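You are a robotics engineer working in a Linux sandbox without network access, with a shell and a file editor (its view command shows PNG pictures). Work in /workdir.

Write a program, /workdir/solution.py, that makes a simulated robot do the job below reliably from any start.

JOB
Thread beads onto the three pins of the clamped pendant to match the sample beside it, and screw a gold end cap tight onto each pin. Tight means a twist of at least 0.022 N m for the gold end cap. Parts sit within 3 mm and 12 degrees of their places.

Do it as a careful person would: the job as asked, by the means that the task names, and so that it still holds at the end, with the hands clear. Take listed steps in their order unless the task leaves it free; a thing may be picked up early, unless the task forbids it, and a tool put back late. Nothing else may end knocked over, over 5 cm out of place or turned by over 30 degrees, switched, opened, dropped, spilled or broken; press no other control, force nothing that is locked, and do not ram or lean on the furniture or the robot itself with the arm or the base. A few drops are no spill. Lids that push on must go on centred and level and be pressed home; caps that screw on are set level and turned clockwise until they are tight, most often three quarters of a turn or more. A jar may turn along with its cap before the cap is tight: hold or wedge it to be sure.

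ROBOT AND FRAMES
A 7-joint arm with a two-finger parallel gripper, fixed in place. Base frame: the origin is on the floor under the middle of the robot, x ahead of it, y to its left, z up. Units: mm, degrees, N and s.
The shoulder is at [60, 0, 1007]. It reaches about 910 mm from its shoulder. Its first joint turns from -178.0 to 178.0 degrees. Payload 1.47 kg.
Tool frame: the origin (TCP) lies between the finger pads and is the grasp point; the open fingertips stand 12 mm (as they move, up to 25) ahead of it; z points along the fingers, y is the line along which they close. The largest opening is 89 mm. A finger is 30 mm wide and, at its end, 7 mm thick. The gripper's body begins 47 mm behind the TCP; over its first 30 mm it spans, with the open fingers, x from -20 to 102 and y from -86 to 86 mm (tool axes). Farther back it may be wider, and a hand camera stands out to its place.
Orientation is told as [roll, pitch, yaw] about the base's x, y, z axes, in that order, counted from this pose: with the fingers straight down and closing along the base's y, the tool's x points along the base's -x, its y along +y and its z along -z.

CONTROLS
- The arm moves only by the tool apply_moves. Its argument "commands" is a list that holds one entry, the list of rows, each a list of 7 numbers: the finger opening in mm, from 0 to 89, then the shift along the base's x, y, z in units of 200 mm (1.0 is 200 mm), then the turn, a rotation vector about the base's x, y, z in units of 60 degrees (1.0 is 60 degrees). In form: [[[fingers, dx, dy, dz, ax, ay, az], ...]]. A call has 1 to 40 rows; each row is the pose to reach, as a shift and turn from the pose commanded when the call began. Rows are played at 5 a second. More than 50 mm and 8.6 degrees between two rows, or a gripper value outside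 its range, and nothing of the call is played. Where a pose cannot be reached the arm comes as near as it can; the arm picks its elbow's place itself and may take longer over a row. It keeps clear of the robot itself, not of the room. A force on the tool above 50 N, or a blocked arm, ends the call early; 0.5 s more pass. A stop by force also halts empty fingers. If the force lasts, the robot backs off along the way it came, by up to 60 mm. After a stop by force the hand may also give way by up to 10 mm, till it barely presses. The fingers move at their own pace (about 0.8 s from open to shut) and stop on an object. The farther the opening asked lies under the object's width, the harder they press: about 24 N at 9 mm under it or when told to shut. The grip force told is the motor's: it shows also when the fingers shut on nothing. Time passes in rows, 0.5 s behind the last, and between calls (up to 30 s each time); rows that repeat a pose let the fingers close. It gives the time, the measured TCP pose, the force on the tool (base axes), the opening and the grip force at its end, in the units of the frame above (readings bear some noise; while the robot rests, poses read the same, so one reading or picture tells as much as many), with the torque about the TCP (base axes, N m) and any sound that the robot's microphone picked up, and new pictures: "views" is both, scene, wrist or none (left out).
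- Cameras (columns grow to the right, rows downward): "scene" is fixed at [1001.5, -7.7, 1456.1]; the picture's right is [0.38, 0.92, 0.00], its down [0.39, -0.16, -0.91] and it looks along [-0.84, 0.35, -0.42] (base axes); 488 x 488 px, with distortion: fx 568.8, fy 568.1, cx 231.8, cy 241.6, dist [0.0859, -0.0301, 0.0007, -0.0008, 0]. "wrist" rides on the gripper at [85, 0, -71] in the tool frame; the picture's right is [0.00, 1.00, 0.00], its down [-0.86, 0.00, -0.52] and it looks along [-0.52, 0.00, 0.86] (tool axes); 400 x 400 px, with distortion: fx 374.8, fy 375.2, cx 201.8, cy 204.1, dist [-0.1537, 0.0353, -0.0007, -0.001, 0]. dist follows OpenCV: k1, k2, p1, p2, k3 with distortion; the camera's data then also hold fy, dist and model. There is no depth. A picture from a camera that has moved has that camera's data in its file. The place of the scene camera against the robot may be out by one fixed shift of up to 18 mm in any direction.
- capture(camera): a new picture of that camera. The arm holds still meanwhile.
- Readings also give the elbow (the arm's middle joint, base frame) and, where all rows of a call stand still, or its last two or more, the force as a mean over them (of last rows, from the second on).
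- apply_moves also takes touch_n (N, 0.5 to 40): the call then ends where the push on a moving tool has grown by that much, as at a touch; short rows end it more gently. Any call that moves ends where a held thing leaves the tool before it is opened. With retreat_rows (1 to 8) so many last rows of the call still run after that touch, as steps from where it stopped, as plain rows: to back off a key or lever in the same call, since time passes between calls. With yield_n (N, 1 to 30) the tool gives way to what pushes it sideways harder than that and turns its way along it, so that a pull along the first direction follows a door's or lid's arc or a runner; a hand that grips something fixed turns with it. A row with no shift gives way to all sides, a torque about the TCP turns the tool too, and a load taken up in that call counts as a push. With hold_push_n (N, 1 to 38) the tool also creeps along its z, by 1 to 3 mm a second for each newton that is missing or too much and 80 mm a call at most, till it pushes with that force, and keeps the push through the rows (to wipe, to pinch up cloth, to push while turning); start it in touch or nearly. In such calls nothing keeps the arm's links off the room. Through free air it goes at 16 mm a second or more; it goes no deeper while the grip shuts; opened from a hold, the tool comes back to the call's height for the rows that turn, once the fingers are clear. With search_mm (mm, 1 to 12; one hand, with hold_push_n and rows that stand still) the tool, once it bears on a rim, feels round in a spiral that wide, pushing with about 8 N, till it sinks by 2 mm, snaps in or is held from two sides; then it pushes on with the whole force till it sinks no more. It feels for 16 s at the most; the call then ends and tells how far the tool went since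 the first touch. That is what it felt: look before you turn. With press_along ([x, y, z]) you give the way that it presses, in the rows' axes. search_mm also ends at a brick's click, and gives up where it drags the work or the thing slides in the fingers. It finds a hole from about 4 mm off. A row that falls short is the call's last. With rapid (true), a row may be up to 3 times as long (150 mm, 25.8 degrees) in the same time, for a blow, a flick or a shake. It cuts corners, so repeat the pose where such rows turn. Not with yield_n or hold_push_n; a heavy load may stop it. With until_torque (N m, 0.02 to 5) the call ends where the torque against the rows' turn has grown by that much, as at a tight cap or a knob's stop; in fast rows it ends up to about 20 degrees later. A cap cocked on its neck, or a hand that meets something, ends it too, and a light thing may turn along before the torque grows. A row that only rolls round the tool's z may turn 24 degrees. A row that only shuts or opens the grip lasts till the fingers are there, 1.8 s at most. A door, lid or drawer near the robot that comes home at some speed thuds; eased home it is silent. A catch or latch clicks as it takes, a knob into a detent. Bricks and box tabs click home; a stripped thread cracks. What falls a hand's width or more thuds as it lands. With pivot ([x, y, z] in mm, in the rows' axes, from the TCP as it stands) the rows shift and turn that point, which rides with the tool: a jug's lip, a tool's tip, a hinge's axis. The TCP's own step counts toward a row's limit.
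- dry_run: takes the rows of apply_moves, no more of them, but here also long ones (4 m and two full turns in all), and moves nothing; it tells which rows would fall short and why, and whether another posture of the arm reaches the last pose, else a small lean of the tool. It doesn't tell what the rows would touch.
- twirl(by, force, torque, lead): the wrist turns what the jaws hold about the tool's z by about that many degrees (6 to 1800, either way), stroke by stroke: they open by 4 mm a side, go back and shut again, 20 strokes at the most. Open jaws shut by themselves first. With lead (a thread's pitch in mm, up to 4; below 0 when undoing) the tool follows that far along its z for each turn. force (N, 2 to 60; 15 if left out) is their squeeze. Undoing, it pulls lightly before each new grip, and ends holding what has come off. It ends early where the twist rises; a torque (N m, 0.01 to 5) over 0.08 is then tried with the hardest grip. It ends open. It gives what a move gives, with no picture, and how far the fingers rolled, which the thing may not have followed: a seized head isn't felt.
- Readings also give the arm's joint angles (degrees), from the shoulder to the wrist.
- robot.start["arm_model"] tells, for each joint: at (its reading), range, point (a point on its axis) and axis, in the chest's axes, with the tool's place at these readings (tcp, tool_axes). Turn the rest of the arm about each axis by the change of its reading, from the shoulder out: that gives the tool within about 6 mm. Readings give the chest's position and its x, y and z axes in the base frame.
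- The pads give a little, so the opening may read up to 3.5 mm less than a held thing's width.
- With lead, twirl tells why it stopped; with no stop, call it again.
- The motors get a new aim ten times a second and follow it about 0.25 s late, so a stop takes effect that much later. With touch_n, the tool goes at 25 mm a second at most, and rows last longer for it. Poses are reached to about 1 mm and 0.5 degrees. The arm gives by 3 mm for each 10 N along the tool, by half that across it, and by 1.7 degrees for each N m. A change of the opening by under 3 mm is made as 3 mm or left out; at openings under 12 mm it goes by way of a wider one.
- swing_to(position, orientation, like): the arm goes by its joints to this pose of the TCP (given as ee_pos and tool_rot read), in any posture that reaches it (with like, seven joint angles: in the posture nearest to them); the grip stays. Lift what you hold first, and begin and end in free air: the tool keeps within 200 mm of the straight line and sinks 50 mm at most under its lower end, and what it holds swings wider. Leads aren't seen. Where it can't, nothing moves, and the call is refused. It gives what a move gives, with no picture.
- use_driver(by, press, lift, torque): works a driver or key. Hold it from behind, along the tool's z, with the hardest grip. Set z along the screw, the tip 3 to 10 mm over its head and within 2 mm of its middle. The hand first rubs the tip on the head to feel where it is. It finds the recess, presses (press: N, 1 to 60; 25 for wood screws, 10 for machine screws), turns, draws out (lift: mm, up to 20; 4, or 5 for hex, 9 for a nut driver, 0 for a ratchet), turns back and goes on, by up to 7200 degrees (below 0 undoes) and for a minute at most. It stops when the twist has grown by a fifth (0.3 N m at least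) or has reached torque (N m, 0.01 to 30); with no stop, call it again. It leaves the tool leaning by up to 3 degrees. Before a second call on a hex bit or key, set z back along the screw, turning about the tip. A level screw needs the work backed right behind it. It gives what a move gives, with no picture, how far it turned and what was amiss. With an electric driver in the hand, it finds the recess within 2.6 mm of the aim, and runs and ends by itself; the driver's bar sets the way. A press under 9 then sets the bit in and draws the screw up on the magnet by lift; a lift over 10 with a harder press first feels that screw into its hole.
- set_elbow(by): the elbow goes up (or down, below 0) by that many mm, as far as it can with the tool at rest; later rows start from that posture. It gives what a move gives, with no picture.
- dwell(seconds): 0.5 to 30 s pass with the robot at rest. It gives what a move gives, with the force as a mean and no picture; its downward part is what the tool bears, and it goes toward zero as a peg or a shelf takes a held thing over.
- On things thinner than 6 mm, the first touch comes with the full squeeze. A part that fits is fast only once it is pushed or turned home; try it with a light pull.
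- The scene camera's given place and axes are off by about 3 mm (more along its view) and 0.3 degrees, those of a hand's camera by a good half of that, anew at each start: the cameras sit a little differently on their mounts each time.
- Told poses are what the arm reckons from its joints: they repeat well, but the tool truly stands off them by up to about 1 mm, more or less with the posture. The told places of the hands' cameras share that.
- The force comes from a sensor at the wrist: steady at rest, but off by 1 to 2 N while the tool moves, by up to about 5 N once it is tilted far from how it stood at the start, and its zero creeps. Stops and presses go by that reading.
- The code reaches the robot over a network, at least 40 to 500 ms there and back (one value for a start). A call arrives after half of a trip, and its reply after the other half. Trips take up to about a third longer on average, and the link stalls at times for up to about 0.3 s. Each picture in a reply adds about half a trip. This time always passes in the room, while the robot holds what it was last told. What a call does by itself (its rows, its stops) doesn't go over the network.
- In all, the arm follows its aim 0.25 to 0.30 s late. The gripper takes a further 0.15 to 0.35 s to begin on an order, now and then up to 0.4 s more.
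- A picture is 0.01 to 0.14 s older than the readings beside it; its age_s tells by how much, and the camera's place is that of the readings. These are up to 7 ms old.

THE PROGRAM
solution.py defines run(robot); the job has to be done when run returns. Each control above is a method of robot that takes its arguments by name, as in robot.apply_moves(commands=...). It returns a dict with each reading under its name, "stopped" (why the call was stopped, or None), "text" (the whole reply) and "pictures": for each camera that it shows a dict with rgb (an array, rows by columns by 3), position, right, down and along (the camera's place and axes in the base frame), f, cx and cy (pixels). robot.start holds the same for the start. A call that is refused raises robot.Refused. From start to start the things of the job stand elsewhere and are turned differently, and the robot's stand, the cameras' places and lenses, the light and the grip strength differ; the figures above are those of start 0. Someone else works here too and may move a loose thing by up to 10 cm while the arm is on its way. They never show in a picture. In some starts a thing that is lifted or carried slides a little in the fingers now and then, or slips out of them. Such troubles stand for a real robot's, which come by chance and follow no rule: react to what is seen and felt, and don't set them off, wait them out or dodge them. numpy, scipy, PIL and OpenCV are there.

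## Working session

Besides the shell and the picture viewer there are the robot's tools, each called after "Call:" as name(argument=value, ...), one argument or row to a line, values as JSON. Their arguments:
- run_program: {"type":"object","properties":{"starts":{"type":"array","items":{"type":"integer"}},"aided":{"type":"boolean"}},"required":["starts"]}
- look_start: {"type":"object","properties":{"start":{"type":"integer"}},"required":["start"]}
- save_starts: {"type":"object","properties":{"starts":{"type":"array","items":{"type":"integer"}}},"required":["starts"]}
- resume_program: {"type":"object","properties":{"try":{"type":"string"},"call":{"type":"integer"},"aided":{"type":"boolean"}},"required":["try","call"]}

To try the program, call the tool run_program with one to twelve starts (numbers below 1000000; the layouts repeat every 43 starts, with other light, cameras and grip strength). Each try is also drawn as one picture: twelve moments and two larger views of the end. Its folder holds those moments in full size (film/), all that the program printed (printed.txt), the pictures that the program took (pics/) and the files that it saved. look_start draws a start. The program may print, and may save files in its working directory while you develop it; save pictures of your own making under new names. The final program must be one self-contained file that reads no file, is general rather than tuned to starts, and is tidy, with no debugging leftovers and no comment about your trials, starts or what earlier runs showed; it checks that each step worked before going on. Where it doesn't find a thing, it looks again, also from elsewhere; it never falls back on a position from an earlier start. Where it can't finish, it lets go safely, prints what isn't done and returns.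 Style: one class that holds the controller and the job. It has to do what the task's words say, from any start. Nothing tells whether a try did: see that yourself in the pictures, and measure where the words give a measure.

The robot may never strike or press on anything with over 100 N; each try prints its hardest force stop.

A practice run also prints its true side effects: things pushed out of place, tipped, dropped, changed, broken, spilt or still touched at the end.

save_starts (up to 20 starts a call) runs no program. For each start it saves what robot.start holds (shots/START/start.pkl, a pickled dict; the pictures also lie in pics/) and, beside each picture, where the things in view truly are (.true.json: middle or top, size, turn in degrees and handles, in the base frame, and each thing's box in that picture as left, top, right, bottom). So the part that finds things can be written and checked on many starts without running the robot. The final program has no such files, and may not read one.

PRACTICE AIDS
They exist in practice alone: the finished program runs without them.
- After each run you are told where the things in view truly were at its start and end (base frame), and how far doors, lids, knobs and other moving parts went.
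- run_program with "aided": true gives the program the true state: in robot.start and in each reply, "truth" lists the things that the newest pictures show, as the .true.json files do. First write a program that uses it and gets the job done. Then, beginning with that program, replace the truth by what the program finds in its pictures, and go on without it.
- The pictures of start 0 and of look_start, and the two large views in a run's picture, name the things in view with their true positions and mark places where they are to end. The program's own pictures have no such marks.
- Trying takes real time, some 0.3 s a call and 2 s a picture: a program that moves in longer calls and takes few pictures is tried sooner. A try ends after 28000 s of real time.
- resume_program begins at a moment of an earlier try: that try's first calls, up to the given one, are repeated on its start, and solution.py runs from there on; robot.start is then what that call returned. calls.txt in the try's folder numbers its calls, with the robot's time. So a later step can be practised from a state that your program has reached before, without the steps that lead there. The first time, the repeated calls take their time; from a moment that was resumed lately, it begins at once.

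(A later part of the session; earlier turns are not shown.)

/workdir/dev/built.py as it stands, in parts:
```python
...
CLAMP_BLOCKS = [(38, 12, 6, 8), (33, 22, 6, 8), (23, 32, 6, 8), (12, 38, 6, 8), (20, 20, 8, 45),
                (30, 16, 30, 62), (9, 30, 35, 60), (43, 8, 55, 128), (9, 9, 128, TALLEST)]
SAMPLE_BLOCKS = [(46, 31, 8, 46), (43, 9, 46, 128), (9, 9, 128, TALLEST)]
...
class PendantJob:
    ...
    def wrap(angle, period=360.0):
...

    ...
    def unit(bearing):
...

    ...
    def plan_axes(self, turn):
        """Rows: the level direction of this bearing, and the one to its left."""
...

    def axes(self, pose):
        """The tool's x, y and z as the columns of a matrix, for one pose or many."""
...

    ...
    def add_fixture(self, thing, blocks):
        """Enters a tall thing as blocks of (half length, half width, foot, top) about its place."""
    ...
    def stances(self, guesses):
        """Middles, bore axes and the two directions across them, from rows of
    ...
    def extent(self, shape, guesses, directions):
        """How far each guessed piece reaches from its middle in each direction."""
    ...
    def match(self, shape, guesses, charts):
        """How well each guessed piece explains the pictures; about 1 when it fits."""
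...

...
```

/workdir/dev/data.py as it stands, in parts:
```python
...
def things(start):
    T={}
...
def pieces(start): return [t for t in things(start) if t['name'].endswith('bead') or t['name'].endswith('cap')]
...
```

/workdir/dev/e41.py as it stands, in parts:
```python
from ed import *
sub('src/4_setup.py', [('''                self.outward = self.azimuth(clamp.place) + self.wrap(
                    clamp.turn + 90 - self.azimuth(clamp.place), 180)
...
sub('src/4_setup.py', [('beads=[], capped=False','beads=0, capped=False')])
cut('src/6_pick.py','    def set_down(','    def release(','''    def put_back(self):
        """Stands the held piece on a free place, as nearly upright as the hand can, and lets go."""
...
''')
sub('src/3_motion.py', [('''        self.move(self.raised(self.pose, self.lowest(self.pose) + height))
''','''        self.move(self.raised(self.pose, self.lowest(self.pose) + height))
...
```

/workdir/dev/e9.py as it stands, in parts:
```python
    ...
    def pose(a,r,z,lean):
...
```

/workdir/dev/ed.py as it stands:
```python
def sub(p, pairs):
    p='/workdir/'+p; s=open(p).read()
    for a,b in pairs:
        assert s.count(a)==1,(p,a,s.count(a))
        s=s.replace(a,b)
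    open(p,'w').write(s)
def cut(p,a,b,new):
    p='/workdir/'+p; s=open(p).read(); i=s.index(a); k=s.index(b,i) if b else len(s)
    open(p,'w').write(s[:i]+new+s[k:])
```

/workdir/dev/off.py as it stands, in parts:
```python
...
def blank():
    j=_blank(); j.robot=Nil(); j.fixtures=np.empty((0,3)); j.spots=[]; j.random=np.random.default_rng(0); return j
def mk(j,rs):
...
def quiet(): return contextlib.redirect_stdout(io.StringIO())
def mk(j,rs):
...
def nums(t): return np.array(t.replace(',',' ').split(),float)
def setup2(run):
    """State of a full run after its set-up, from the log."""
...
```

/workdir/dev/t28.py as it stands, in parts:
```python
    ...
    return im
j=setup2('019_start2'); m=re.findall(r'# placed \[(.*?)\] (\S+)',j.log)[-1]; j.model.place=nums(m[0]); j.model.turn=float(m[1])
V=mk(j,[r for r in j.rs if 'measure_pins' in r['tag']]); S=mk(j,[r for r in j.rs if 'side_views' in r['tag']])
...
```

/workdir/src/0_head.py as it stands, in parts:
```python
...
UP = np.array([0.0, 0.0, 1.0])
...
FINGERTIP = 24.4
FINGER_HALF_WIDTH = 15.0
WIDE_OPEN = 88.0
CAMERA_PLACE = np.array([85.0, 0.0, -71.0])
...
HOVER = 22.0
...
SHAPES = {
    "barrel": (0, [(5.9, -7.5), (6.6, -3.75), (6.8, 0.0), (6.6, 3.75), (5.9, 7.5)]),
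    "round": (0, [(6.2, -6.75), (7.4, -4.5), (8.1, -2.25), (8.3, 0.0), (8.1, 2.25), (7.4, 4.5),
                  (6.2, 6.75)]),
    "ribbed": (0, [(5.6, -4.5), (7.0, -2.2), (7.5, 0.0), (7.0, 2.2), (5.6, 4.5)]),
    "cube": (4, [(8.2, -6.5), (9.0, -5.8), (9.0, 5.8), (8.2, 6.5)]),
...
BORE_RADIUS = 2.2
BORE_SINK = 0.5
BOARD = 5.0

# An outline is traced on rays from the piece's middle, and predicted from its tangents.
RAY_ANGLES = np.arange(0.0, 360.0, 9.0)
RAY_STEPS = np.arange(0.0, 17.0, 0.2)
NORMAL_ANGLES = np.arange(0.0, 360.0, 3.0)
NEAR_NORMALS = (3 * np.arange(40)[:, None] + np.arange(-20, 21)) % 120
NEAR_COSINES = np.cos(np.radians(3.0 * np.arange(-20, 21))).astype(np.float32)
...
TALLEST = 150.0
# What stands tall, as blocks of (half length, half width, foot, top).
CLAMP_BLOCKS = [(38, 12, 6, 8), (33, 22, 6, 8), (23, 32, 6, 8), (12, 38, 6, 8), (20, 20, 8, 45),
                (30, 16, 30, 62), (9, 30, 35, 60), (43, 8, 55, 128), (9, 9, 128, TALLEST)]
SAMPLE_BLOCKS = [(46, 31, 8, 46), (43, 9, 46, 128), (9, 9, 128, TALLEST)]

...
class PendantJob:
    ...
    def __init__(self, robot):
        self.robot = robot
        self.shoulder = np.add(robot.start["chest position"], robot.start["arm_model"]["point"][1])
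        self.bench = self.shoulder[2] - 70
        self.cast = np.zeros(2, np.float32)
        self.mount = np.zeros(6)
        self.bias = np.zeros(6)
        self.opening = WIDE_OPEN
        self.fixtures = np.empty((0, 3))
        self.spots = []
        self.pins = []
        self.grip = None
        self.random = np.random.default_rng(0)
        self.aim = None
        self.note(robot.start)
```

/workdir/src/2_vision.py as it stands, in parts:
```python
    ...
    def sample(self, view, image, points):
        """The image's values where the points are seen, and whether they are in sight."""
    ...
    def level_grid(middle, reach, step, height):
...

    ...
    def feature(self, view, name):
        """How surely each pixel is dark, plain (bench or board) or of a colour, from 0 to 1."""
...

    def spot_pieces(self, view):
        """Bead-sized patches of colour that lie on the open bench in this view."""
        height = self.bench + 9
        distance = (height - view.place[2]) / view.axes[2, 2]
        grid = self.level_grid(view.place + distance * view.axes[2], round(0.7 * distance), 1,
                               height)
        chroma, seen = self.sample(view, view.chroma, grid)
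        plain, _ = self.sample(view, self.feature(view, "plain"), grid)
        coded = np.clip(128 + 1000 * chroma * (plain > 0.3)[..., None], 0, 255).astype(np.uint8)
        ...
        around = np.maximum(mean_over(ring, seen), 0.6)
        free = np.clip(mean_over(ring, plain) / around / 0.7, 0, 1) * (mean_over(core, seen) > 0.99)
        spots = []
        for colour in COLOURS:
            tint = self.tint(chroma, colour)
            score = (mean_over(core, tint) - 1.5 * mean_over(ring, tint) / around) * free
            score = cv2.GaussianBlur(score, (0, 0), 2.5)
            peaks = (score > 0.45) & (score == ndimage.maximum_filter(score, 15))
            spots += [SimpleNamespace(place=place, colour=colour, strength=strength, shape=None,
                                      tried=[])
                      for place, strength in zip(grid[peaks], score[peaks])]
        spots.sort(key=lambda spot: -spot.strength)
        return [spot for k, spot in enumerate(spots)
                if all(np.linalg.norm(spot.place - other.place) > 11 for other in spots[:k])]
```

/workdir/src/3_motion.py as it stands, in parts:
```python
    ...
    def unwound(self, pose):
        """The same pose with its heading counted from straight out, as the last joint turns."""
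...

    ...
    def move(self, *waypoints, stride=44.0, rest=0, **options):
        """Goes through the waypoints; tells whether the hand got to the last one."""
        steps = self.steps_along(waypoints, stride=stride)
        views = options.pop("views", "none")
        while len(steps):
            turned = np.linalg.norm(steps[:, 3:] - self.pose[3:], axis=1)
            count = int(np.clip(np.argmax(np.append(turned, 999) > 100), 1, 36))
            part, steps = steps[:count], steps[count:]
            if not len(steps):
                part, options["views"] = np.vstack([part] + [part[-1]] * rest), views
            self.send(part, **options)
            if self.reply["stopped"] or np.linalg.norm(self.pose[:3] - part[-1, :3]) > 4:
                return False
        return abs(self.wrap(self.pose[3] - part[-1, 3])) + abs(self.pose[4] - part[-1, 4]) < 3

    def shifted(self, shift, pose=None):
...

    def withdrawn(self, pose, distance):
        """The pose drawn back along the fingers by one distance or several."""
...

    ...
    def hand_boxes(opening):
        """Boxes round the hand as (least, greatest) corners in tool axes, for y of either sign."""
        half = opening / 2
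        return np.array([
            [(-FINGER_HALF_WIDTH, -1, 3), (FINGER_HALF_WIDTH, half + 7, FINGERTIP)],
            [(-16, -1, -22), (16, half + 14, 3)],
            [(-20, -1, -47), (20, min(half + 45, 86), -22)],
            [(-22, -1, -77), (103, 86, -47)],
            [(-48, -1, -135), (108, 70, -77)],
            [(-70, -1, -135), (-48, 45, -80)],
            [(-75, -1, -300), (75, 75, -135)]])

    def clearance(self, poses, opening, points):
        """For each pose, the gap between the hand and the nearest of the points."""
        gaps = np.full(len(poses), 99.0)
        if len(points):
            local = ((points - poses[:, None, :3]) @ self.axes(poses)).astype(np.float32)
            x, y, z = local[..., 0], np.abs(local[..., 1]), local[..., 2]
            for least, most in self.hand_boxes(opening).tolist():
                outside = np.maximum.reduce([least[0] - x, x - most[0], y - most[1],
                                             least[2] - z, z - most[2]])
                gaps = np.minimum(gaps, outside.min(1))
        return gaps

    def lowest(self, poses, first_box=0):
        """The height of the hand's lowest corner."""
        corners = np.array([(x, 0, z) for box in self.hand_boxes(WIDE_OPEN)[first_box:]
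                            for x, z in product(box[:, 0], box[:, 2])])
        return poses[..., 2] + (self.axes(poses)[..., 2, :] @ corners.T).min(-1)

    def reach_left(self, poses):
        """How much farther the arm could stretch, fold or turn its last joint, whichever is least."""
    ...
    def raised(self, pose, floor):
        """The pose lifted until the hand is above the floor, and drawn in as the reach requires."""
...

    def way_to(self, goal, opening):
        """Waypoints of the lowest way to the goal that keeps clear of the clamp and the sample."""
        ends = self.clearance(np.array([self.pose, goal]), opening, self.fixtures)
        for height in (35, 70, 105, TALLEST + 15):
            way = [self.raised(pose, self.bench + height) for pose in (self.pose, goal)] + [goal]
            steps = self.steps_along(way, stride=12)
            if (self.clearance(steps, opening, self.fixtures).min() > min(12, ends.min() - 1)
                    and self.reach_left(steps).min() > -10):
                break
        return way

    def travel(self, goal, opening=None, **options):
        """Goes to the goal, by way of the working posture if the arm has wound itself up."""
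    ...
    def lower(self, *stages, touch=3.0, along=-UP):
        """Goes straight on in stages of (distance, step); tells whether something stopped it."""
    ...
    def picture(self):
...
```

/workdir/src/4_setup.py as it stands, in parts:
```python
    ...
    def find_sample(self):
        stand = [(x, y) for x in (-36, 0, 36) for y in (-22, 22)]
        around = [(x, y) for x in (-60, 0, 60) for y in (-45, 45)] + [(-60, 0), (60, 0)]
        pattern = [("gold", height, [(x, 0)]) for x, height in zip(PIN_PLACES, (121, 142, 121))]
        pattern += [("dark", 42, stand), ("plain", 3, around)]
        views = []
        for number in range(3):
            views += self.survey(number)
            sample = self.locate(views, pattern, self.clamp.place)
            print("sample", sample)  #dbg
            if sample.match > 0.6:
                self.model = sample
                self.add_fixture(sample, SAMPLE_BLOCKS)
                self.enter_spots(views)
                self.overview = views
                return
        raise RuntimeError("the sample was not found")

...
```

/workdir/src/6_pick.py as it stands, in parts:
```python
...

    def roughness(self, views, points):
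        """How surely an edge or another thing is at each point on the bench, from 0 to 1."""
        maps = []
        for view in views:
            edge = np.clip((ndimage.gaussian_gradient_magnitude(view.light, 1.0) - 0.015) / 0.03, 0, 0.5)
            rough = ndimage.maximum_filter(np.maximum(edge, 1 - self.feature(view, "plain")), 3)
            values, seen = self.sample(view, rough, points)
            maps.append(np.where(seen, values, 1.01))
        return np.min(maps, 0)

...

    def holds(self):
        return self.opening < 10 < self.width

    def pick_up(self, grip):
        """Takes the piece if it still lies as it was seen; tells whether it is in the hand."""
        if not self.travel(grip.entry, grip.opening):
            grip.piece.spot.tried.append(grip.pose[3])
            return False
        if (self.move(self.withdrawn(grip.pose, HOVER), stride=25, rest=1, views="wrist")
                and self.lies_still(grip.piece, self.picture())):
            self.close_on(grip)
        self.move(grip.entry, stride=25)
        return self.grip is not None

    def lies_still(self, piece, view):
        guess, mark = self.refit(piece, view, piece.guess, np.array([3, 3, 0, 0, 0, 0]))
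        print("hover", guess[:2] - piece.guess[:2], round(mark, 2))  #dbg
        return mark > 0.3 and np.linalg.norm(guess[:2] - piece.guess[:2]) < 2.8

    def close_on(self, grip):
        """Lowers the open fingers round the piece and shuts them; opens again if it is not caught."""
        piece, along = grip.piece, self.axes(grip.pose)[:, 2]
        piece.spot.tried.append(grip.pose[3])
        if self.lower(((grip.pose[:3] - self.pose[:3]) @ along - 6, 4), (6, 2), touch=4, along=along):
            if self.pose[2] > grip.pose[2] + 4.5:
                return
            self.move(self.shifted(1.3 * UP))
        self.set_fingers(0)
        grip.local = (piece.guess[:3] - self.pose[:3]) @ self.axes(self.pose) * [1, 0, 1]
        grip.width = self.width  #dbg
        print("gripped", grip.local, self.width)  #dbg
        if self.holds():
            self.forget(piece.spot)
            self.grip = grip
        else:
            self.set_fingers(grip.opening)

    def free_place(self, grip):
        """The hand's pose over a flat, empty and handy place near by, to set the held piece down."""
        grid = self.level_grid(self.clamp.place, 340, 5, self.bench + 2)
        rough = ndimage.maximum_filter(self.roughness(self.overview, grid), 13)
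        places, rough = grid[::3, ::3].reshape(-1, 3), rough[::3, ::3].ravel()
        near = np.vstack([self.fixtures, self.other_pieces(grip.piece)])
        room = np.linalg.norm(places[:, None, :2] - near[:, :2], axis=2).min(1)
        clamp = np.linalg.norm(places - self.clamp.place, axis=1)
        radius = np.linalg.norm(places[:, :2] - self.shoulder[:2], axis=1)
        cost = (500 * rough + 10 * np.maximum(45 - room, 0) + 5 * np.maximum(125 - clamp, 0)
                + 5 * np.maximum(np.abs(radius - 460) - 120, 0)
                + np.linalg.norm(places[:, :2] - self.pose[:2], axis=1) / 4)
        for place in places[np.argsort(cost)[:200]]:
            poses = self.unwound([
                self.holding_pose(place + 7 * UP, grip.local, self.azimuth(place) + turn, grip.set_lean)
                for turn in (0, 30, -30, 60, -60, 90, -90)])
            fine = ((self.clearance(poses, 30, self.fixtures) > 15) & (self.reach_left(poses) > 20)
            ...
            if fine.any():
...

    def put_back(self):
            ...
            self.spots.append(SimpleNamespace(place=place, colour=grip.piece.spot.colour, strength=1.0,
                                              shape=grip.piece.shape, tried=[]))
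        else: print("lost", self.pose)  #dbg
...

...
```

View /workdir/view/m.png

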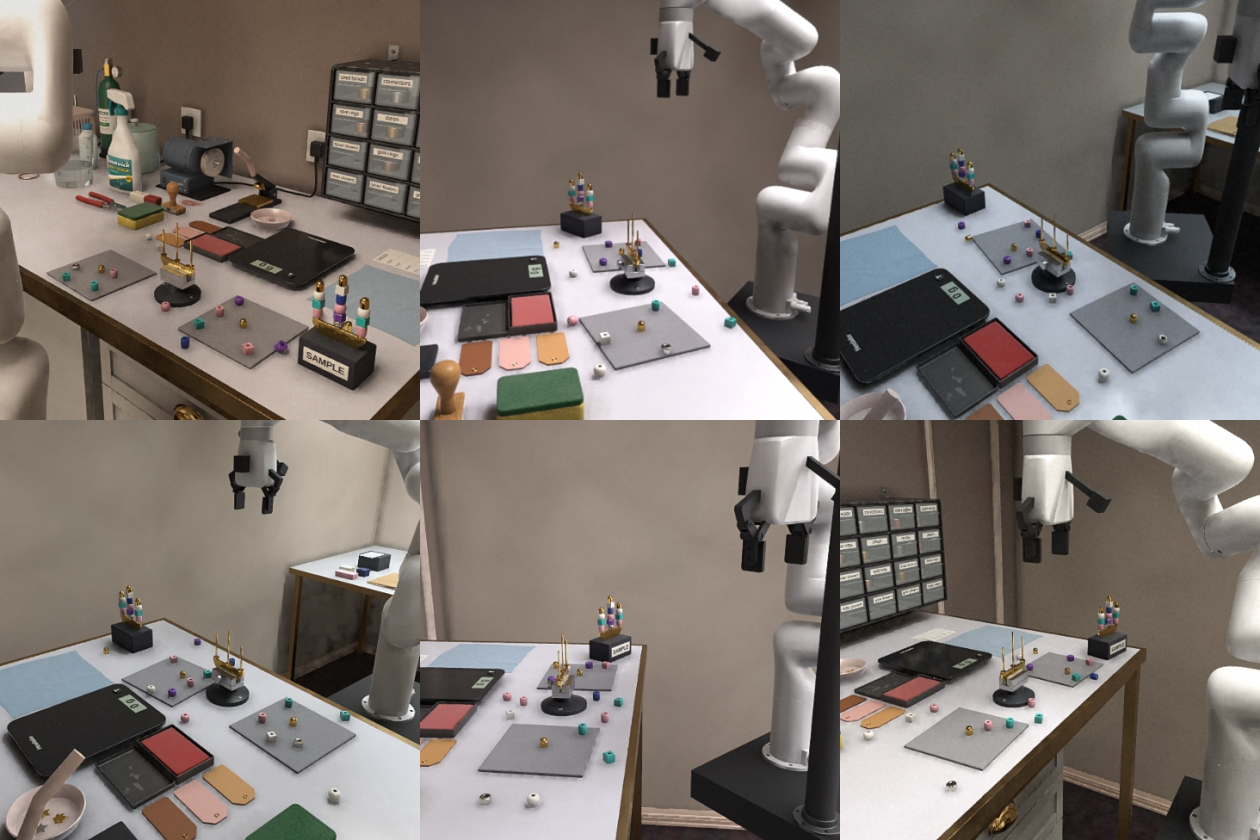

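```bash
cd /workdir/dev && cp -r ../src ../src_021 && cat > e42.py <<'EOF'
from ed import *
sub('src/0_head.py', [('''BORE_SINK = 0.5
BOARD = 5.0
''','''BORE_SINK = 0.5

# Low things that pieces lie on or against: the bead boards and the clamp's round foot.
BOARD = 5.0
BOARD_HALF_WIDTH = 75.0
FOOT = 8.0
FOOT_RADIUS = 41.0
'''),
('''CLAMP_BLOCKS = [(38, 12, 6, 8), (33, 22, 6, 8), (23, 32, 6, 8), (12, 38, 6, 8), (20, 20, 8, 45),
                (30, 16, 30, 62), (9, 30, 35, 60), (43, 8, 55, 128), (9, 9, 128, TALLEST)]
''','''CLAMP_BLOCKS = [(20, 20, 8, 45), (30, 16, 30, 62), (9, 30, 35, 60), (43, 8, 55, 128),
                (9, 9, 128, TALLEST)]
'''),
('''        self.spots = []
''','''        self.boards = []
        self.spots = []
        self.failed_grips = []
''')])
sub('src/2_vision.py', [(''', shape=None,
                                      tried=[])''',''', shape=None)'''),
('''    def spot_pieces(''','''    def find_boards(self, views):
        """The bead boards: squares of their size with a straight edge along every side."""
        step = 1.5
        grid = self.level_grid(self.clamp.place, 330, step, self.bench + BOARD)
        total, count = 0, 0.5
        for view in views:
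            light, seen = self.sample(view, view.light, grid)
            x, y = (ndimage.gaussian_filter(light, 1.0, order=order) for order in ((1, 0), (0, 1)))
            total += seen * (x + 1j * y) ** 2 / (x * x + y * y + 0.015 ** 2)
            count += seen
        plan = self.level_grid((0, 0), 111, step, 0)
        marks, turns = [], np.arange(0.0, 90.0, 1.5)
        for turn in turns:
            along, across = np.moveaxis(np.abs(plan @ self.plan_axes(turn).T), 2, 0)
            sides = (np.maximum(1 - np.abs(np.maximum(along, across) - BOARD_HALF_WIDTH) / step, 0)
                     * np.sign(along - across))
            edges = (total / count * np.exp(-2j * np.radians(turn))).real
            marks.append(cv2.filter2D(edges, -1, sides / np.abs(sides).sum(),
                                      borderType=cv2.BORDER_CONSTANT))
        best = np.max(marks, 0)
        peaks = (best > 0.45) & (best == ndimage.maximum_filter(best, 121))
        print("boards", grid[peaks][:, :2].ravel(), turns[np.argmax(marks, 0)[peaks]], best[peaks], np.sort(best[best == ndimage.maximum_filter(best, 121)])[-3:])  #dbg
        return [SimpleNamespace(place=place, turn=turn)
                for place, turn in zip(grid[peaks], turns[np.argmax(marks, 0)[peaks]])]

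    def spot_pieces(''')])
sub('src/4_setup.py', [('''                self.overview = views
''','''                self.overview, self.boards = views, self.find_boards(views)
''')])
cut('src/3_motion.py','            [(-FINGER_HALF_WIDTH, -1, 3)','    def clearance(','''            [(-15, -1, 3), (15, half + 7.5, FINGERTIP)],
            [(-16, -1, -22), (16, half + 15, 3)],
            [(-15, -1, -33), (15, min(half + 33, 80), -22)],
            [(-15, -1, -62), (15, min(half + 52, 86), -33)],
            [(-24, -1, -80), (33, 53, -44)],
            [(-38, -1, -150), (38, 53, -80)],
            [(-58, -1, -133), (-38, 30, -83)],
            [(33, -1, -133), (106, 17, -62)],
            [(-70, -1, -300), (70, 70, -150)]])

''')
sub('src/0_head.py', [('FINGER_HALF_WIDTH = 15.0\n','')])
sub('src/3_motion.py', [('''            if self.reply["stopped"] or np.linalg.norm(self.pose[:3] - part[-1, :3]) > 4:
                return False
        return abs(self.wrap(self.pose[3] - part[-1, 3])) + abs(self.pose[4] - part[-1, 4]) < 3
''','''            gap = self.pose - part[-1]
            if self.reply["stopped"] or np.linalg.norm(gap[:3]) > 4 or np.linalg.norm(self.wrap(gap[3:])) > 1.2:
                return False
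        return True
'''.replace('> 1.2','> 2')),
('''            way = [self.raised(pose, self.bench + height) for pose in (self.pose, goal)] + [goal]
''','''            line = np.linspace(*(self.raised(pose, self.bench + height) for pose in (self.pose, goal)), 5)
            way = [self.raised(pose, self.bench + height) for pose in line] + [goal]
'''),
('''    def lowest(self, poses, first_box=0):
        """The height of the hand's lowest corner."""
        corners = np.array([(x, 0, z) for box in self.hand_boxes(WIDE_OPEN)[first_box:]
''','''    def lowest(self, poses):
        """The height of the hand's lowest corner."""
        corners = np.array([(x, 0, z) for box in self.hand_boxes(WIDE_OPEN)
''')])
cut('src/6_pick.py','    def roughness(','    def holds(','''    def clutter(self, views, points):
        """How surely something other than bench or board is at each point, from 0 to 1."""
        maps = [self.sample(view, ndimage.maximum_filter(1 - self.feature(view, "plain"), 3), points)
                for view in views]
        return np.min([np.where(seen, values, 1.0) for values, seen in maps], 0)

    def relief(self, points):
        """The height above the bench of the board or the clamp's foot at or close by each point."""
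        heights = FOOT * (np.linalg.norm((points - self.clamp.place)[..., :2], axis=-1) < FOOT_RADIUS + 2)
        for board in self.boards:
            inside = np.abs((points - board.place) @ self.plan_axes(board.turn).T).max(-1)
            heights = np.maximum(heights, BOARD * (inside < BOARD_HALF_WIDTH + 2.5))
        return heights

    def other_pieces(self, piece):
        """Points on the tops of the other pieces."""
        rim = 8 * self.unit(np.arange(0.0, 360.0, 60.0))
        tops = [np.append(s.place[:2], self.bench + 14) + rim for s in self.spots if s is not piece.spot]
        return np.reshape(tops, (-1, 3))

    def fingertips(self, poses, openings):
        """For each pose, points of the patches that the fingertips sweep as they shut."""
        x, y = (v.ravel() for v in np.meshgrid(np.linspace(-15, 15, 9), [-1, -0.8, -0.55, -0.3, 0.3, 0.55, 0.8, 1]))
        tips = np.stack(np.broadcast_arrays(x, y * (openings[:, None] / 2 + 7.5), FINGERTIP), -1)
        return poses[:, None, :3] + tips @ self.axes(poses).transpose(0, 2, 1)

    def grip_options(self, piece):
        """Hand poses round a piece, as deep as the ground allows, with their openings and
        the angles by which the fingers stand askew to its flat sides."""
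        bearing, spin, sides = piece.guess[3], piece.guess[5], SHAPES[piece.shape][0]
        if piece.stance == "standing":
            bearing, turns = bearing + spin + 90, np.arange(0.0, 360.0, 15.0)
        else:
            turns, sides = np.arange(0.0, 360.0, 90.0), 0
        turn, lean, ahead = (v.ravel() for v in np.meshgrid(
            turns, np.arange(-30.0, 41.0, 5.0), np.arange(-12.0, 12.1, 1.5)))
        heading = bearing + turn
        poses = np.column_stack([piece.guess[:3] + ahead[:, None] * self.unit(heading), heading, lean])
        tools = self.axes(poses)
        openings = 2 * self.extent(piece.shape, piece.guess[None], tools[..., 1])[0] + 9
        poses[:, :3] -= FINGERTIP * tools[..., 2]
        poses[:, 2] += piece.ground + 1 + (lean == 0) - self.fingertips(poses, openings)[..., 2].min(1)
        for _ in range(2):
            tips = self.fingertips(poses, openings)
            sunk = np.maximum(self.bench + self.relief(tips) + 0.8 - tips[..., 2], 0).max(1)
            poses[:, :3] += tools[..., 2] * (sunk / tools[:, 2, 2])[:, None]
        return self.unwound(poses), openings, np.abs(self.wrap(turn * sides)) / max(sides, 1)

    def place_cost(self, piece, poses, openings):
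        """What speaks against each grip in its surroundings: reach, clutter and earlier failures."""
        reach = np.minimum(self.reach_left(poses), self.reach_left(self.shifted(25 * UP, poses)))
        tips = self.fingertips(poses, openings)
        middles = tips.mean(1)
        tips[..., 2] = piece.ground
        unknown = (np.linalg.norm(tips - piece.guess[:3], axis=2) > 15) & (self.relief(tips) < FOOT)
        under_tips = np.sort(self.clutter(piece.views, tips) * unknown, 1)[:, -4:].mean(1)
        cameras = poses[:, :3] + self.axes(poses) @ (CAMERA_PLACE + 12 * np.array([1, 0, 1]))
        around = cameras[:, None] * [1, 1, 0] + self.bench * UP + 20 * self.unit(np.arange(0, 360, 45))
        under_camera = self.clutter(self.overview, around).max(1)
        cost = (30 * np.maximum(5 - reach, 0) + 250 * under_tips
                + 5 * under_camera * np.maximum(self.bench + 60 - cameras[:, 2], 0))
        for middle, heading in self.failed_grips:
            cost += 300 * np.exp(-(np.linalg.norm(middles - middle, axis=1) / 8) ** 2
                                 - (self.wrap(poses[:, 3] - heading, 180) / 25) ** 2)
        self.under = under_tips  #dbg
        return cost + np.abs(poses[:, 3] - self.pose[3]) / 30

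    def plan_grip(self, piece):
        """The best grip: one from which the piece can be threaded, else one to stand it up or shift it."""
        middle, axis = (v[0] for v in self.stances(piece.guess[None])[:2])
        standing, cap = piece.stance == "standing", piece.shape == "cap"
        poses, openings, askew = self.grip_options(piece)
        tools, lean = self.axes(poses), poses[:, 4]
        local, bore = np.einsum("nij,ni->nj", tools, middle - poses[:, :3]), axis @ tools
        off_middle = np.abs(local[:, 0])
        direct = standing & (lean == 0) & (off_middle < (3.1 if cap else 6.1)) & (askew < 1)
        cost = np.where(direct, 2 * off_middle, 100 + np.abs(lean) / 2 + off_middle + 3 * askew)

        # Leaning the hand stands the piece up, unless it would tip back or fall too far.
        upright = self.wrap(np.degrees(np.arctan2(bore[:, 0], -bore[:, 2])) - 15, 360 if cap else 180) + 15
        set_lean = np.clip(upright, -25, 50)
        set_poses = poses * [0, 0, 0, 1, 0] + np.outer(set_lean, [0, 0, 0, 0, 1])
        fall = (np.sum(self.axes(set_poses)[:, 2] * local, 1) - self.lowest(set_poses)
                - (middle[2] - piece.ground if standing else 8.5))
        awkward = 8 * np.maximum(np.abs(upright - set_lean) - 20, 0) + 25 * np.maximum(fall, 0)
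        shift_only = ~np.bool_(standing) & ((np.abs(bore[:, 1]) > 0.2) | (awkward > 220))
        set_lean = np.where(shift_only, np.maximum(lean, -25), set_lean)
        cost += np.where(shift_only, 220, awkward)

        # Flat sides can be held by their upper half, round ones only past their middle.
        deepest = FINGERTIP + np.where((askew < 20) & (SHAPES[piece.shape][0] > 0), 0.5, -2.0)
        cost += 60 * np.maximum(local[:, 2] - deepest, 0) + 40 * np.maximum(off_middle - 11, 0)
        cost += self.place_cost(piece, poses, openings)

        others = self.other_pieces(piece)
        near = self.fixtures[np.linalg.norm(self.fixtures[:, :2] - middle[:2], axis=1) < 220]
        best, least = None, 1500.0
        for k in np.argsort(cost):
            if cost[k] > least:
                break
            room = self.clearance(self.withdrawn(poses[k], np.arange(0, 130, 12)), openings[k], near).min()
            total = (cost[k] + 20 * max(8 - room, 0)
                     + 25 * max(6 - self.clearance(poses[[k]], openings[k], others)[0], 0))
            if room > 0 and total < least:
                best, least = k, total
                best_room = room  #dbg
        if best is None:
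            raise RuntimeError(f"the {piece.spot.colour} {piece.shape} piece cannot be gripped")
        print("grip", poses[best], local[best], direct[best], round(upright[best]), "shift" * int(shift_only[best]), round(least), "room", round(best_room, 1), round(self.under[best], 2))  #dbg
        self.least = least  #dbg
        for entry in self.withdrawn(poses[best], np.arange(HOVER, 130, 15)):
            above = entry + np.outer(np.arange(0, TALLEST, 12), [0, 0, 1, 0, 0])
            if not lean[best] or self.clearance(above, openings[best], near).min() > 8:
                break
        return SimpleNamespace(piece=piece, pose=poses[best], entry=entry, opening=openings[best],
                               local=local[best], direct=direct[best], set_lean=set_lean[best],
                               deepest=max(deepest[best], local[best, 2]))

''')
cut('src/6_pick.py','    def pick_up(','    def lies_still(','''    def pick_up(self, grip):
        """Takes the piece if it still lies as it was seen; tells whether it is in the hand."""
        there = self.travel(grip.entry, grip.opening)
        if there:
            if self.move(self.withdrawn(grip.pose, HOVER), stride=25, rest=1, views="wrist"):
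                if not self.lies_still(grip.piece, self.picture()):
                    self.move(grip.entry, stride=25)
                    return False
                self.close_on(grip)
            self.move(grip.entry, stride=25)
        if self.grip is None:
            self.failed_grips.append((self.withdrawn(grip.pose, -FINGERTIP)[:3], grip.pose[3]))
        return self.grip is not None

''')
sub('src/6_pick.py', [('''        piece.spot.tried.append(grip.pose[3])
        if self.lower(((grip.pose[:3] - self.pose[:3]) @ along - 6, 4), (6, 2), touch=4, along=along):
            if self.pose[2] > grip.pose[2] + 4.5:
                return
''','''        if self.lower(((grip.pose[:3] - self.pose[:3]) @ along - 6, 4), (6, 2), touch=4, along=along):
            print("touched", (grip.pose[:3] - self.pose[:3]) @ along)  #dbg
            if (piece.guess[:3] - self.pose[:3]) @ along > grip.deepest + 1:
                return
'''),
('''        rough = ndimage.maximum_filter(self.roughness(self.overview, grid), 13)
''','''        rough = (ndimage.maximum_filter(self.clutter(self.overview, grid), 13)
                 + ndimage.morphological_gradient(self.relief(grid), 13) / BOARD)
'''),
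('shape=grip.piece.shape, tried=[]))','shape=grip.piece.shape))'),
('''        there = self.travel(grip.entry, grip.opening)
        if there:
''','''        if self.travel(grip.entry, grip.opening):
''')])
sub('dev/off.py', [('j.spots=[]; j.random','j.spots=[]; j.boards=[]; j.failed_grips=[]; j.random')])
EOF
python e42.py; cat > t35.py <<'EOF'
from off import *
for run in sys.argv[1:]:
    try: j=setup2(run)
    except Exception as e: print(run,e); continue
    t=time.time(); print(run,end=' '); B=j.find_boards(j.overview)
    T=[t for t in things(int(run.split('start')[1])) if 'board' in t['name']]
    print('    truth',[(t['centre'][:2],t['yaw']%90) for t in T],round(time.time()-t,1))
EOF
python t35.py 020_start0 020_start40 020_start5 $(cd ../runs; ls -d 021_*)
```

```text
020_start0 boards [157.24 419.97 352.24 196.47] [45. 42.] [0.76 0.72] [0.34 0.72 0.76]
    truth [] 0.8
020_start40 boards [394.02 246.86 415.02 -92.14] [0. 0.] [0.76 0.72] [0.33 0.72 0.76]
    truth [([414.0, -91.0], 1.0)] 0.7
020_start5 boards [111.47 492.02 346.97 318.02] [51.  43.5] [0.74 0.77] [0.32 0.74 0.77]
    truth [([348.0, 316.0], 43.0)] 0.7
021_start14 boards [157.9  561.93 376.9  341.43] [45. 45.] [0.76 0.78] [0.3  0.76 0.78]
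    truth [([157.0, 560.0], 45.0)] 0.8
021_start2 boards [123.6  425.72 341.1  235.22] [49.5 45. ] [0.69 0.78] [0.31 0.69 0.78]
    truth [([124.0, 425.0], 50.0)] 0.6
021_start21 boards [166.36 595.79 383.86 385.79] [39.  34.5] [0.79 0.73] [0.37 0.73 0.79]
    truth [([168.0, 595.0], 39.0)] 0.6
021_start23 boards [124.15 399.58 376.15 200.08] [42. 45.] [0.76 0.73] [0.3  0.73 0.76]
    truth [([124.0, 399.0], 43.0)] 0.7
021_start3 boards [187.82 495.55 415.82 278.05] [57. 24.] [0.73 0.74] [0.3  0.73 0.74]
    truth [([185.0, 494.0], 57.0)] 0.6
021_start31 boards [448.63 241.68 451.63 -98.82] [ 3. 87.] [0.78 0.76] [0.34 0.76 0.78]
    truth [([448.0, 241.0], 3.0)] 0.6
021_start33 boards [219.34 520.41 463.84 347.91] [51.  55.5] [0.74 0.74] [0.37 0.74 0.74]
    truth [([218.0, 518.0], 50.0)] 0.6
021_start39 boards [ 99.33 595.53 295.83 342.03] [55.5 45. ] [0.77 0.75] [0.34 0.75 0.77]
    truth [([294.0, 341.0], 45.0)] 0.7
```

```bash
cd /workdir/dev; sed -i 's/BOARD_HALF_WIDTH + 2.5/BOARD_HALF_WIDTH + 3/' ../src/6_pick.py; cat > t27.py <<'EOF'
from off import *
for run in sys.argv[1:]:
    j=setup2(run); print(run)
    with quiet(): j.boards=j.find_boards(j.overview)
    m=re.findall(r'# placed \[(.*?)\] (\S+)',j.log)[-1]; j.model.place=nums(m[0]); j.model.turn=float(m[1]); j.fixtures=j.fixtures[:0]; j.add_fixture(j.clamp,CLAMP_BLOCKS); j.add_fixture(j.model,SAMPLE_BLOCKS)
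    L=[l for l in j.log.split('\n') if l.startswith('# ')]; done=[]
    for k,l in enumerate(L):
        if l.startswith('# grip '):
            m=re.match(r'# inspect (\w+) \[(.*?)\] (\w+) (\w+) \[(.*?)\] (\S+)',L[k-1]); ks=[int(x.split()[2]) for x in L[k-3:k-1]]
            g=nums(m[5])
            if any(np.linalg.norm(g[:2]-d)<3 for d in done): continue
            done.append(g[:2])
            V=mk(j,[j.rs[i] for i in ks]); j.pose=V[-1].pose
            p=SimpleNamespace(shape=m[3],stance=m[4],guess=g,ground=j.bench+float(m[6]),views=V,spot=SimpleNamespace(colour=m[1]))
            t=time.time(); out=io.StringIO()
            try:
                with contextlib.redirect_stdout(out): gr=j.plan_grip(p)
            except RuntimeError as e: print(m[1],m[3],m[4],g[:2],e); continue
            if 'True' in l and gr.direct and j.least<60 and os.environ.get('ALL') is None: continue
            print(' ',m[1],m[3],m[4],g[:2],'old',l[l.index(']')-14:l.index('room')].strip(),'\n      new',out.getvalue().strip()[5:],round(time.time()-t,1))
EOF
python t27.py 020_start0 020_start40 020_start5 021_start{2,3,14,21,23,31,39}
```

```text
020_start0
  pink barrel standing [319.05 231.69] old -45.   -20.  ] [ 2.35 -0.   22.09] False -20  141 
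      new [324.25 228.69 970.2  150.     0.  ] [ 6.   -0.   18.89] True 0  33 room 7.2 0.0 0.4
  teal cube standing [241.88 241.36] old -87.47 -20.  ] [-2.95 -0.   25.08] False -20  161 
      new [242.24 233.24 965.91 -87.47  -5.  ] [-6.34  0.   20.76] False -5  110 room 8.5 0.0 0.3
  pink barrel standing [326.94 348.13] old 45.   -12.  ] [-5.1  -0.   22.03] False -12  136 
      new [331.18 352.37 965.5   45.     0.  ] [-6.   -0.   18.92] True 0  72 room 5.0 0.0 0.3
  teal cube standing [ 95.18 333.87] old 84.25   0.  ] [-6.   0.  19.9] True 0  57 
      new [ 95.78 339.84 969.4   84.25   0.  ] [-6.   -0.   23.96] True 0  71 room 67.6 0.23 0.3
  purple hexagonal leaning [411.46 138.37] old 128.4  -20.  ] [ 6.47  0.   24.64] False -44  257 
      new [416.16 142.1  969.4   38.4    0.  ] [-6.   -0.   21.28] False 0 shift 326 room 8.9 0.0 0.1
  pale cube standing [162.56 499.96] old 113.39   0.  ] [ 0.   0.  19.9] True 0  61 
      new [157.05 497.58 970.6  203.39   0.  ] [-6.   -0.   19.93] True 0  71 room 99.0 0.23 0.3
020_start40
  pink barrel standing [368.79  47.99] old 150.    -30.  ] [ 5.7   0.   22.27] False -30  421 
      new [363.    42.2  969.13  45.    40.  ] [-7.73  0.   21.95] False 40  184 room 5.4 0.0 0.5
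  purple hexagonal standing [ 418.44 -193.82] old 67.56  -20.  ] [-9.82 -0.   28.11] False -20  516 
      new [ 422.77 -183.33  969.26   67.56  -20.  ] [-2.78  0.   25.54] False -20  499 room 2.1 0.75 1.7
  pale cube lying [478.42 234.33] old -21.4  -20.  ] [-2.9   0.   25.21] False 70  181 
      new [489.89 229.84 967.95 -21.4  -15.  ] [-6.19  0.   24.49] False 75  163 room 60.3 0.02 0.1
  gold cap lying [ 406.49 -107.75] old 2.82   -7.  ] [-7.83  0.   22.17] False 83  232 
      new [ 416.11 -107.28  971.01    2.82   -5.  ] [-7.79 -0.   21.51] False 85  234 room 26.6 0.0 0.1
020_start5
  pink barrel standing [257.39 368.79] old -75.   -30.  ] [ 5.7  -0.   22.27] False -30  443 
      new [258.99 362.8  969.03 -75.   -30.  ] [ 5.7  -0.   22.27] False -30  156 room 6.4 0.0 0.5
  teal cube standing [210.04 340.3 ] old 77.69  40.  ] [-6.11 -0.   24.68] False 40  161 
      new [207.98 330.84 968.83  77.69  40.  ] [-7.24 -0.   23.69] False 40  131 room 25.8 0.0 0.4
021_start2
  teal cube standing [207.48 247.2 ] old 160.6  -12.  ] [-10.77  -0.    24.25] False -12  155 
      new [207.48 247.2  966.1  -19.4    0.  ] [ 0.   0.  19.9] True 0  2 room 10.0 0.0 0.3
  pink round lying [206.36 391.24] old 137.09 -30.  ] [-2.5  -0.   26.07] False 60  635 
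      new [202.58 394.75 969.93 137.09 -30.  ] [ 6.59 -0.   21.73] False 60 shift 418 room 4.2 0.0 0.1
021_start3
  pink barrel standing [393.55 322.23] old 0.   -30.  ] [ 7.   -0.   21.52] False -30  153 
      new [398.02 317.76 972.85 -45.   -15.  ] [-0.67 -0.   21.91] False -15  110 room 8.5 0.0 0.6
  teal cube leaning [317.89 285.12] old 167.05 -30.  ] [10.32  0.   24.27] False -2  177 
      new [311.89 286.5  971.66 -12.95  30.  ] [-6.5   0.   23.57] False 2  123 room 8.4 0.0 0.1
  teal cube leaning [136.2  429.77] old 62.54  20.  ] [-10.36  -0.    22.17] False -9  166 
      new [135.25 427.94 969.19  62.54  35.  ] [-9.81 -0.   17.62] False 6  133 room 94.2 0.01 0.1
  purple hexagonal standing [460.31 165.07] old 139.62 -12.  ] [-10.66   0.    24.74] False -12  139 
      new [454.8  169.76 967.43 139.62 -10.  ] [-3.37 -0.   22.58] False -10  109 room 10.4 0.0 0.3
  pink round standing [351.33 463.85] old 30.   -20.  ] [ 6.84 -0.   21.25] False -20  129 
      new [355.57 468.09 966.1   45.     0.  ] [-6.   -0.   19.63] True 0  83 room 4.6 0.0 0.4
021_start14
  pink barrel standing [248.52 409.57] old 225.   -20.  ] [ 2.35 -0.   22.09] False -20  341 
      new [242.57 403.62 969.5   45.    40.  ] [-7.74  0.   22.31] False 40  187 room 5.3 0.0 0.4
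  pink barrel standing [189.69 458.12] old 210.   -12.  ] [-6.57 -0.   22.34] False -12  156 
      new [183.07 446.66 967.53  60.    10.  ] [ 9.54  0.   22.12] False 10  119 room 9.5 0.0 0.5
  teal cube lying [ 85.21 501.36] old 71.03 -20.  ] [-2.9   0.   25.21] False 70  181 
      new [ 81.57 490.78 969.23  71.03  40.  ] [-6.2   0.   24.79] False -50  172 room 85.6 0.0 0.1
  pale round standing [ 61.95 678.32] old 225.    -7.  ] [-7.92 -0.   21.42] False -7  114 
      new [ 63.02 676.46 966.01 120.     5.  ] [ 0.39  0.   20.15] False 5  103 room 99.0 0.0 0.3
021_start21
  pink barrel standing [355.53 425.38] old -45.   -30.  ] [ 5.7  -0.   22.27] False -30  170 
      new [360.   420.91 972.95 -45.   -15.  ] [-0.67 -0.   21.9 ] False -15  110 room 9.7 0.0 0.6
  teal cube lying [278.3 421.5] old -69.   -20.  ] [-4.31  0.   25.72] False 70  241 
      new [282.31 411.06 968.93 111.    40.  ] [-6.19 -0.   24.78] False -50  299 room 16.9 0.5 0.1
  teal cube standing [426.68 257.67] old 155.92  -7.  ] [-10.87   0.    22.04] False -7  122 
      new [426.68 257.67 966.4  155.92   0.  ] [ 0.    0.   19.93] True 0  4 room 8.7 0.0 0.3
  pink barrel standing [272.19 527.63] old 135.   -30.  ] [ 5.7   0.   22.27] False -30  515 
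      new [268.87 530.95 969.73 135.   -30.  ] [ 6.98 -0.   21.49] False -30  209 room 3.9 0.0 0.5
  pale round standing [218.37 710.22] old 105.    20.  ] [-4.02  0.   22.28] False 20  147 
      new [218.37 705.4  968.65  90.    15.  ] [-0.97  0.   22.24] False 15  109 room 78.3 0.0 0.3
  purple hexagonal standing [517.59 326.56] old 105.04 -12.  ] [-4.79 -0.   23.5 ] False -12  143 
      new [517.59 326.56 965.7   45.04   0.  ] [ 0.    0.   20.38] True 0  9 room 8.9 0.03 0.3
  pale cube standing [301.76 551.86] old 142.53 -30.  ] [-0.3  -0.   26.88] False -30  706 
      new [299.39 554.94 968.86 127.53 -20.  ] [ 4.09 -0.   22.58] False -20  324 room 2.5 0.0 1.1
021_start23
  pink barrel standing [340.38 234.96] old -45.    -7.  ] [-5.04  0.   20.31] False -7  132 
      new [340.38 234.96 971.6  165.     0.  ] [ 0.    0.   18.91] True 0  7 room 9.1 0.0 0.3
  pale round lying [204.09 562.63] old 192.86 -12.  ] [-8.21 -0.   21.87] False 78  205 
      new [193.94 560.31 967.63 192.86 -10.  ] [-6.73  0.   21.81] False 80  194 room 99.0 0.0 0.1
  purple hexagonal leaning [426.92 136.96] old -40.75  40.  ] [-10.18  -0.    24.87] False 74  336 
      new [418.52 144.19 972.63 139.25 -10.  ] [-6.8   0.   25.28] False -44  203 room 4.8 0.01 0.1
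  purple hexagonal standing [423.    47.57] old 112.06   -7.  ] [-10.81   0.    22.53] False -7  122 
      new [ 423.     47.57  966.3  -112.06    0.  ] [ 0.    0.   20.42] True 0  1 room 11.0 0.0 0.2
  pink round standing [249.82 262.33] old 210.   -20.  ] [-0.21 -0.   23.82] False -20  432 
      new [ 248.43  257.13  969.06 -105.    -20.  ] [ 2.61  0.   22.9 ] False -20  200 room 7.7 0.0 0.3
021_start31
  pink barrel standing [413.19  93.76] old 0.    40.  ] [-7.76  0.   21.99] False 40  336 
      new [404.19  96.17 969.45 165.   -15.  ] [-3.56 -0.   22.69] False -15  134 room 7.8 0.0 0.3
  blue barrel lying [361.27 -84.56] old -1.06 -12.  ] [-4.96 -0.   22.71] False 78  244 
      new [366.61 -84.66 969.66  -1.06 -20.  ] [ 2.6   0.   22.78] False 70  289 room 51.6 0.0 0.1
021_start39
  pink barrel standing [259.24 376.77] old -45.   -12.  ] [-5.1  -0.   22.03] False -12  145 
      new [259.24 373.77 972.1   90.     0.  ] [ 3.    0.   18.88] True 0  40 room 6.4 0.0 0.3
  teal cube lying [181.28 329.56] old 224.31 -20.  ] [-2.9   0.   25.21] False 70  182 
      new [173.52 321.99 968.65 224.31 -15.  ] [-4.73  0.   24.23] False 75  161 room 57.1 0.0 0.1
  teal cube standing [ -5.48 501.45] old 168.74   0.  ] [ 0.   0.  19.9] True 0  81 
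      new [ -3.43 511.75 966.8   78.74   0.  ] [-10.5    0.    19.92] False 0  112 room 99.0 0.0 0.2
  pale round standing [ 91.89 716.05] old 105.    20.  ] [-4.02 -0.   22.28] False 20  148 
      new [ 91.89 712.65 968.65  90.    15.  ] [-2.42 -0.   22.16] False 15  110 room 99.0 0.0 0.2
  pink round lying [202.63 630.93] old 65.19   0.  ] [-10.5   0.   17.1] False 90  354 
      new [205.15 636.38 970.6   65.19   0.  ] [-6.    0.   22.76] False 90  389 room 74.8 0.4 0.1
```

```bash
cd /workdir; ls; ls dev src; wc -l src/*; cat dev/build.sh
```

```text
__pycache__
dev
pics
runs
shots
solution.py
src
src_021
start0
view
dev:
L.sh
S.sh
build.sh
built.py
cam.py
data.py
e1.py
e2.py
e3.py
e4.py
e40.py
e41.py
e42.py
e5.py
e6.py
e7.py
e8.py
e9.py
ed.py
hook.py
lib0.py
mkpairs.py
mont.py
mont0.py
off.py
r1.py
r2.py
r9.py
t1.py
t10.py
t11.py
t12.py
t13.py
t14.py
t15.py
t16.py
t17.py
t18.py
t19.py
t2.py
t20.py
t21.py
t22.py
t23.py
t24.py
t25.py
t26.py
t27.py
t28.py
t3.py
t30.py
t31.py
t32.py
t33.py
t34.py
t35.py
t4.py
t5.py
t6.py
t7.py
t8.py
t9.py
tab.py
tab2.py
z.py

src:
0_head.py
1_geom.py
2_vision.py
3_motion.py
4_setup.py
5_fit.py
6_pick.py
7_job.py
run.txt
   95 src/0_head.py
   25 src/1_geom.py
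  196 src/2_vision.py
  221 src/3_motion.py
  221 src/4_setup.py
  292 src/5_fit.py
  202 src/6_pick.py
  215 src/7_job.py
    4 src/run.txt
 1471 total
#!/bin/bash
# build.sh runner.py  -> development solution.py ;  build.sh final -> clean solution.py
cd /workdir
if [ "$1" = final ]; then cat src/*.py src/run.txt | grep -v '#dbg' > solution.py
else cat src/*.py dev/hook.py dev/$1 > solution.py; fi
python -m py_compile solution.py && wc -l solution.py
```

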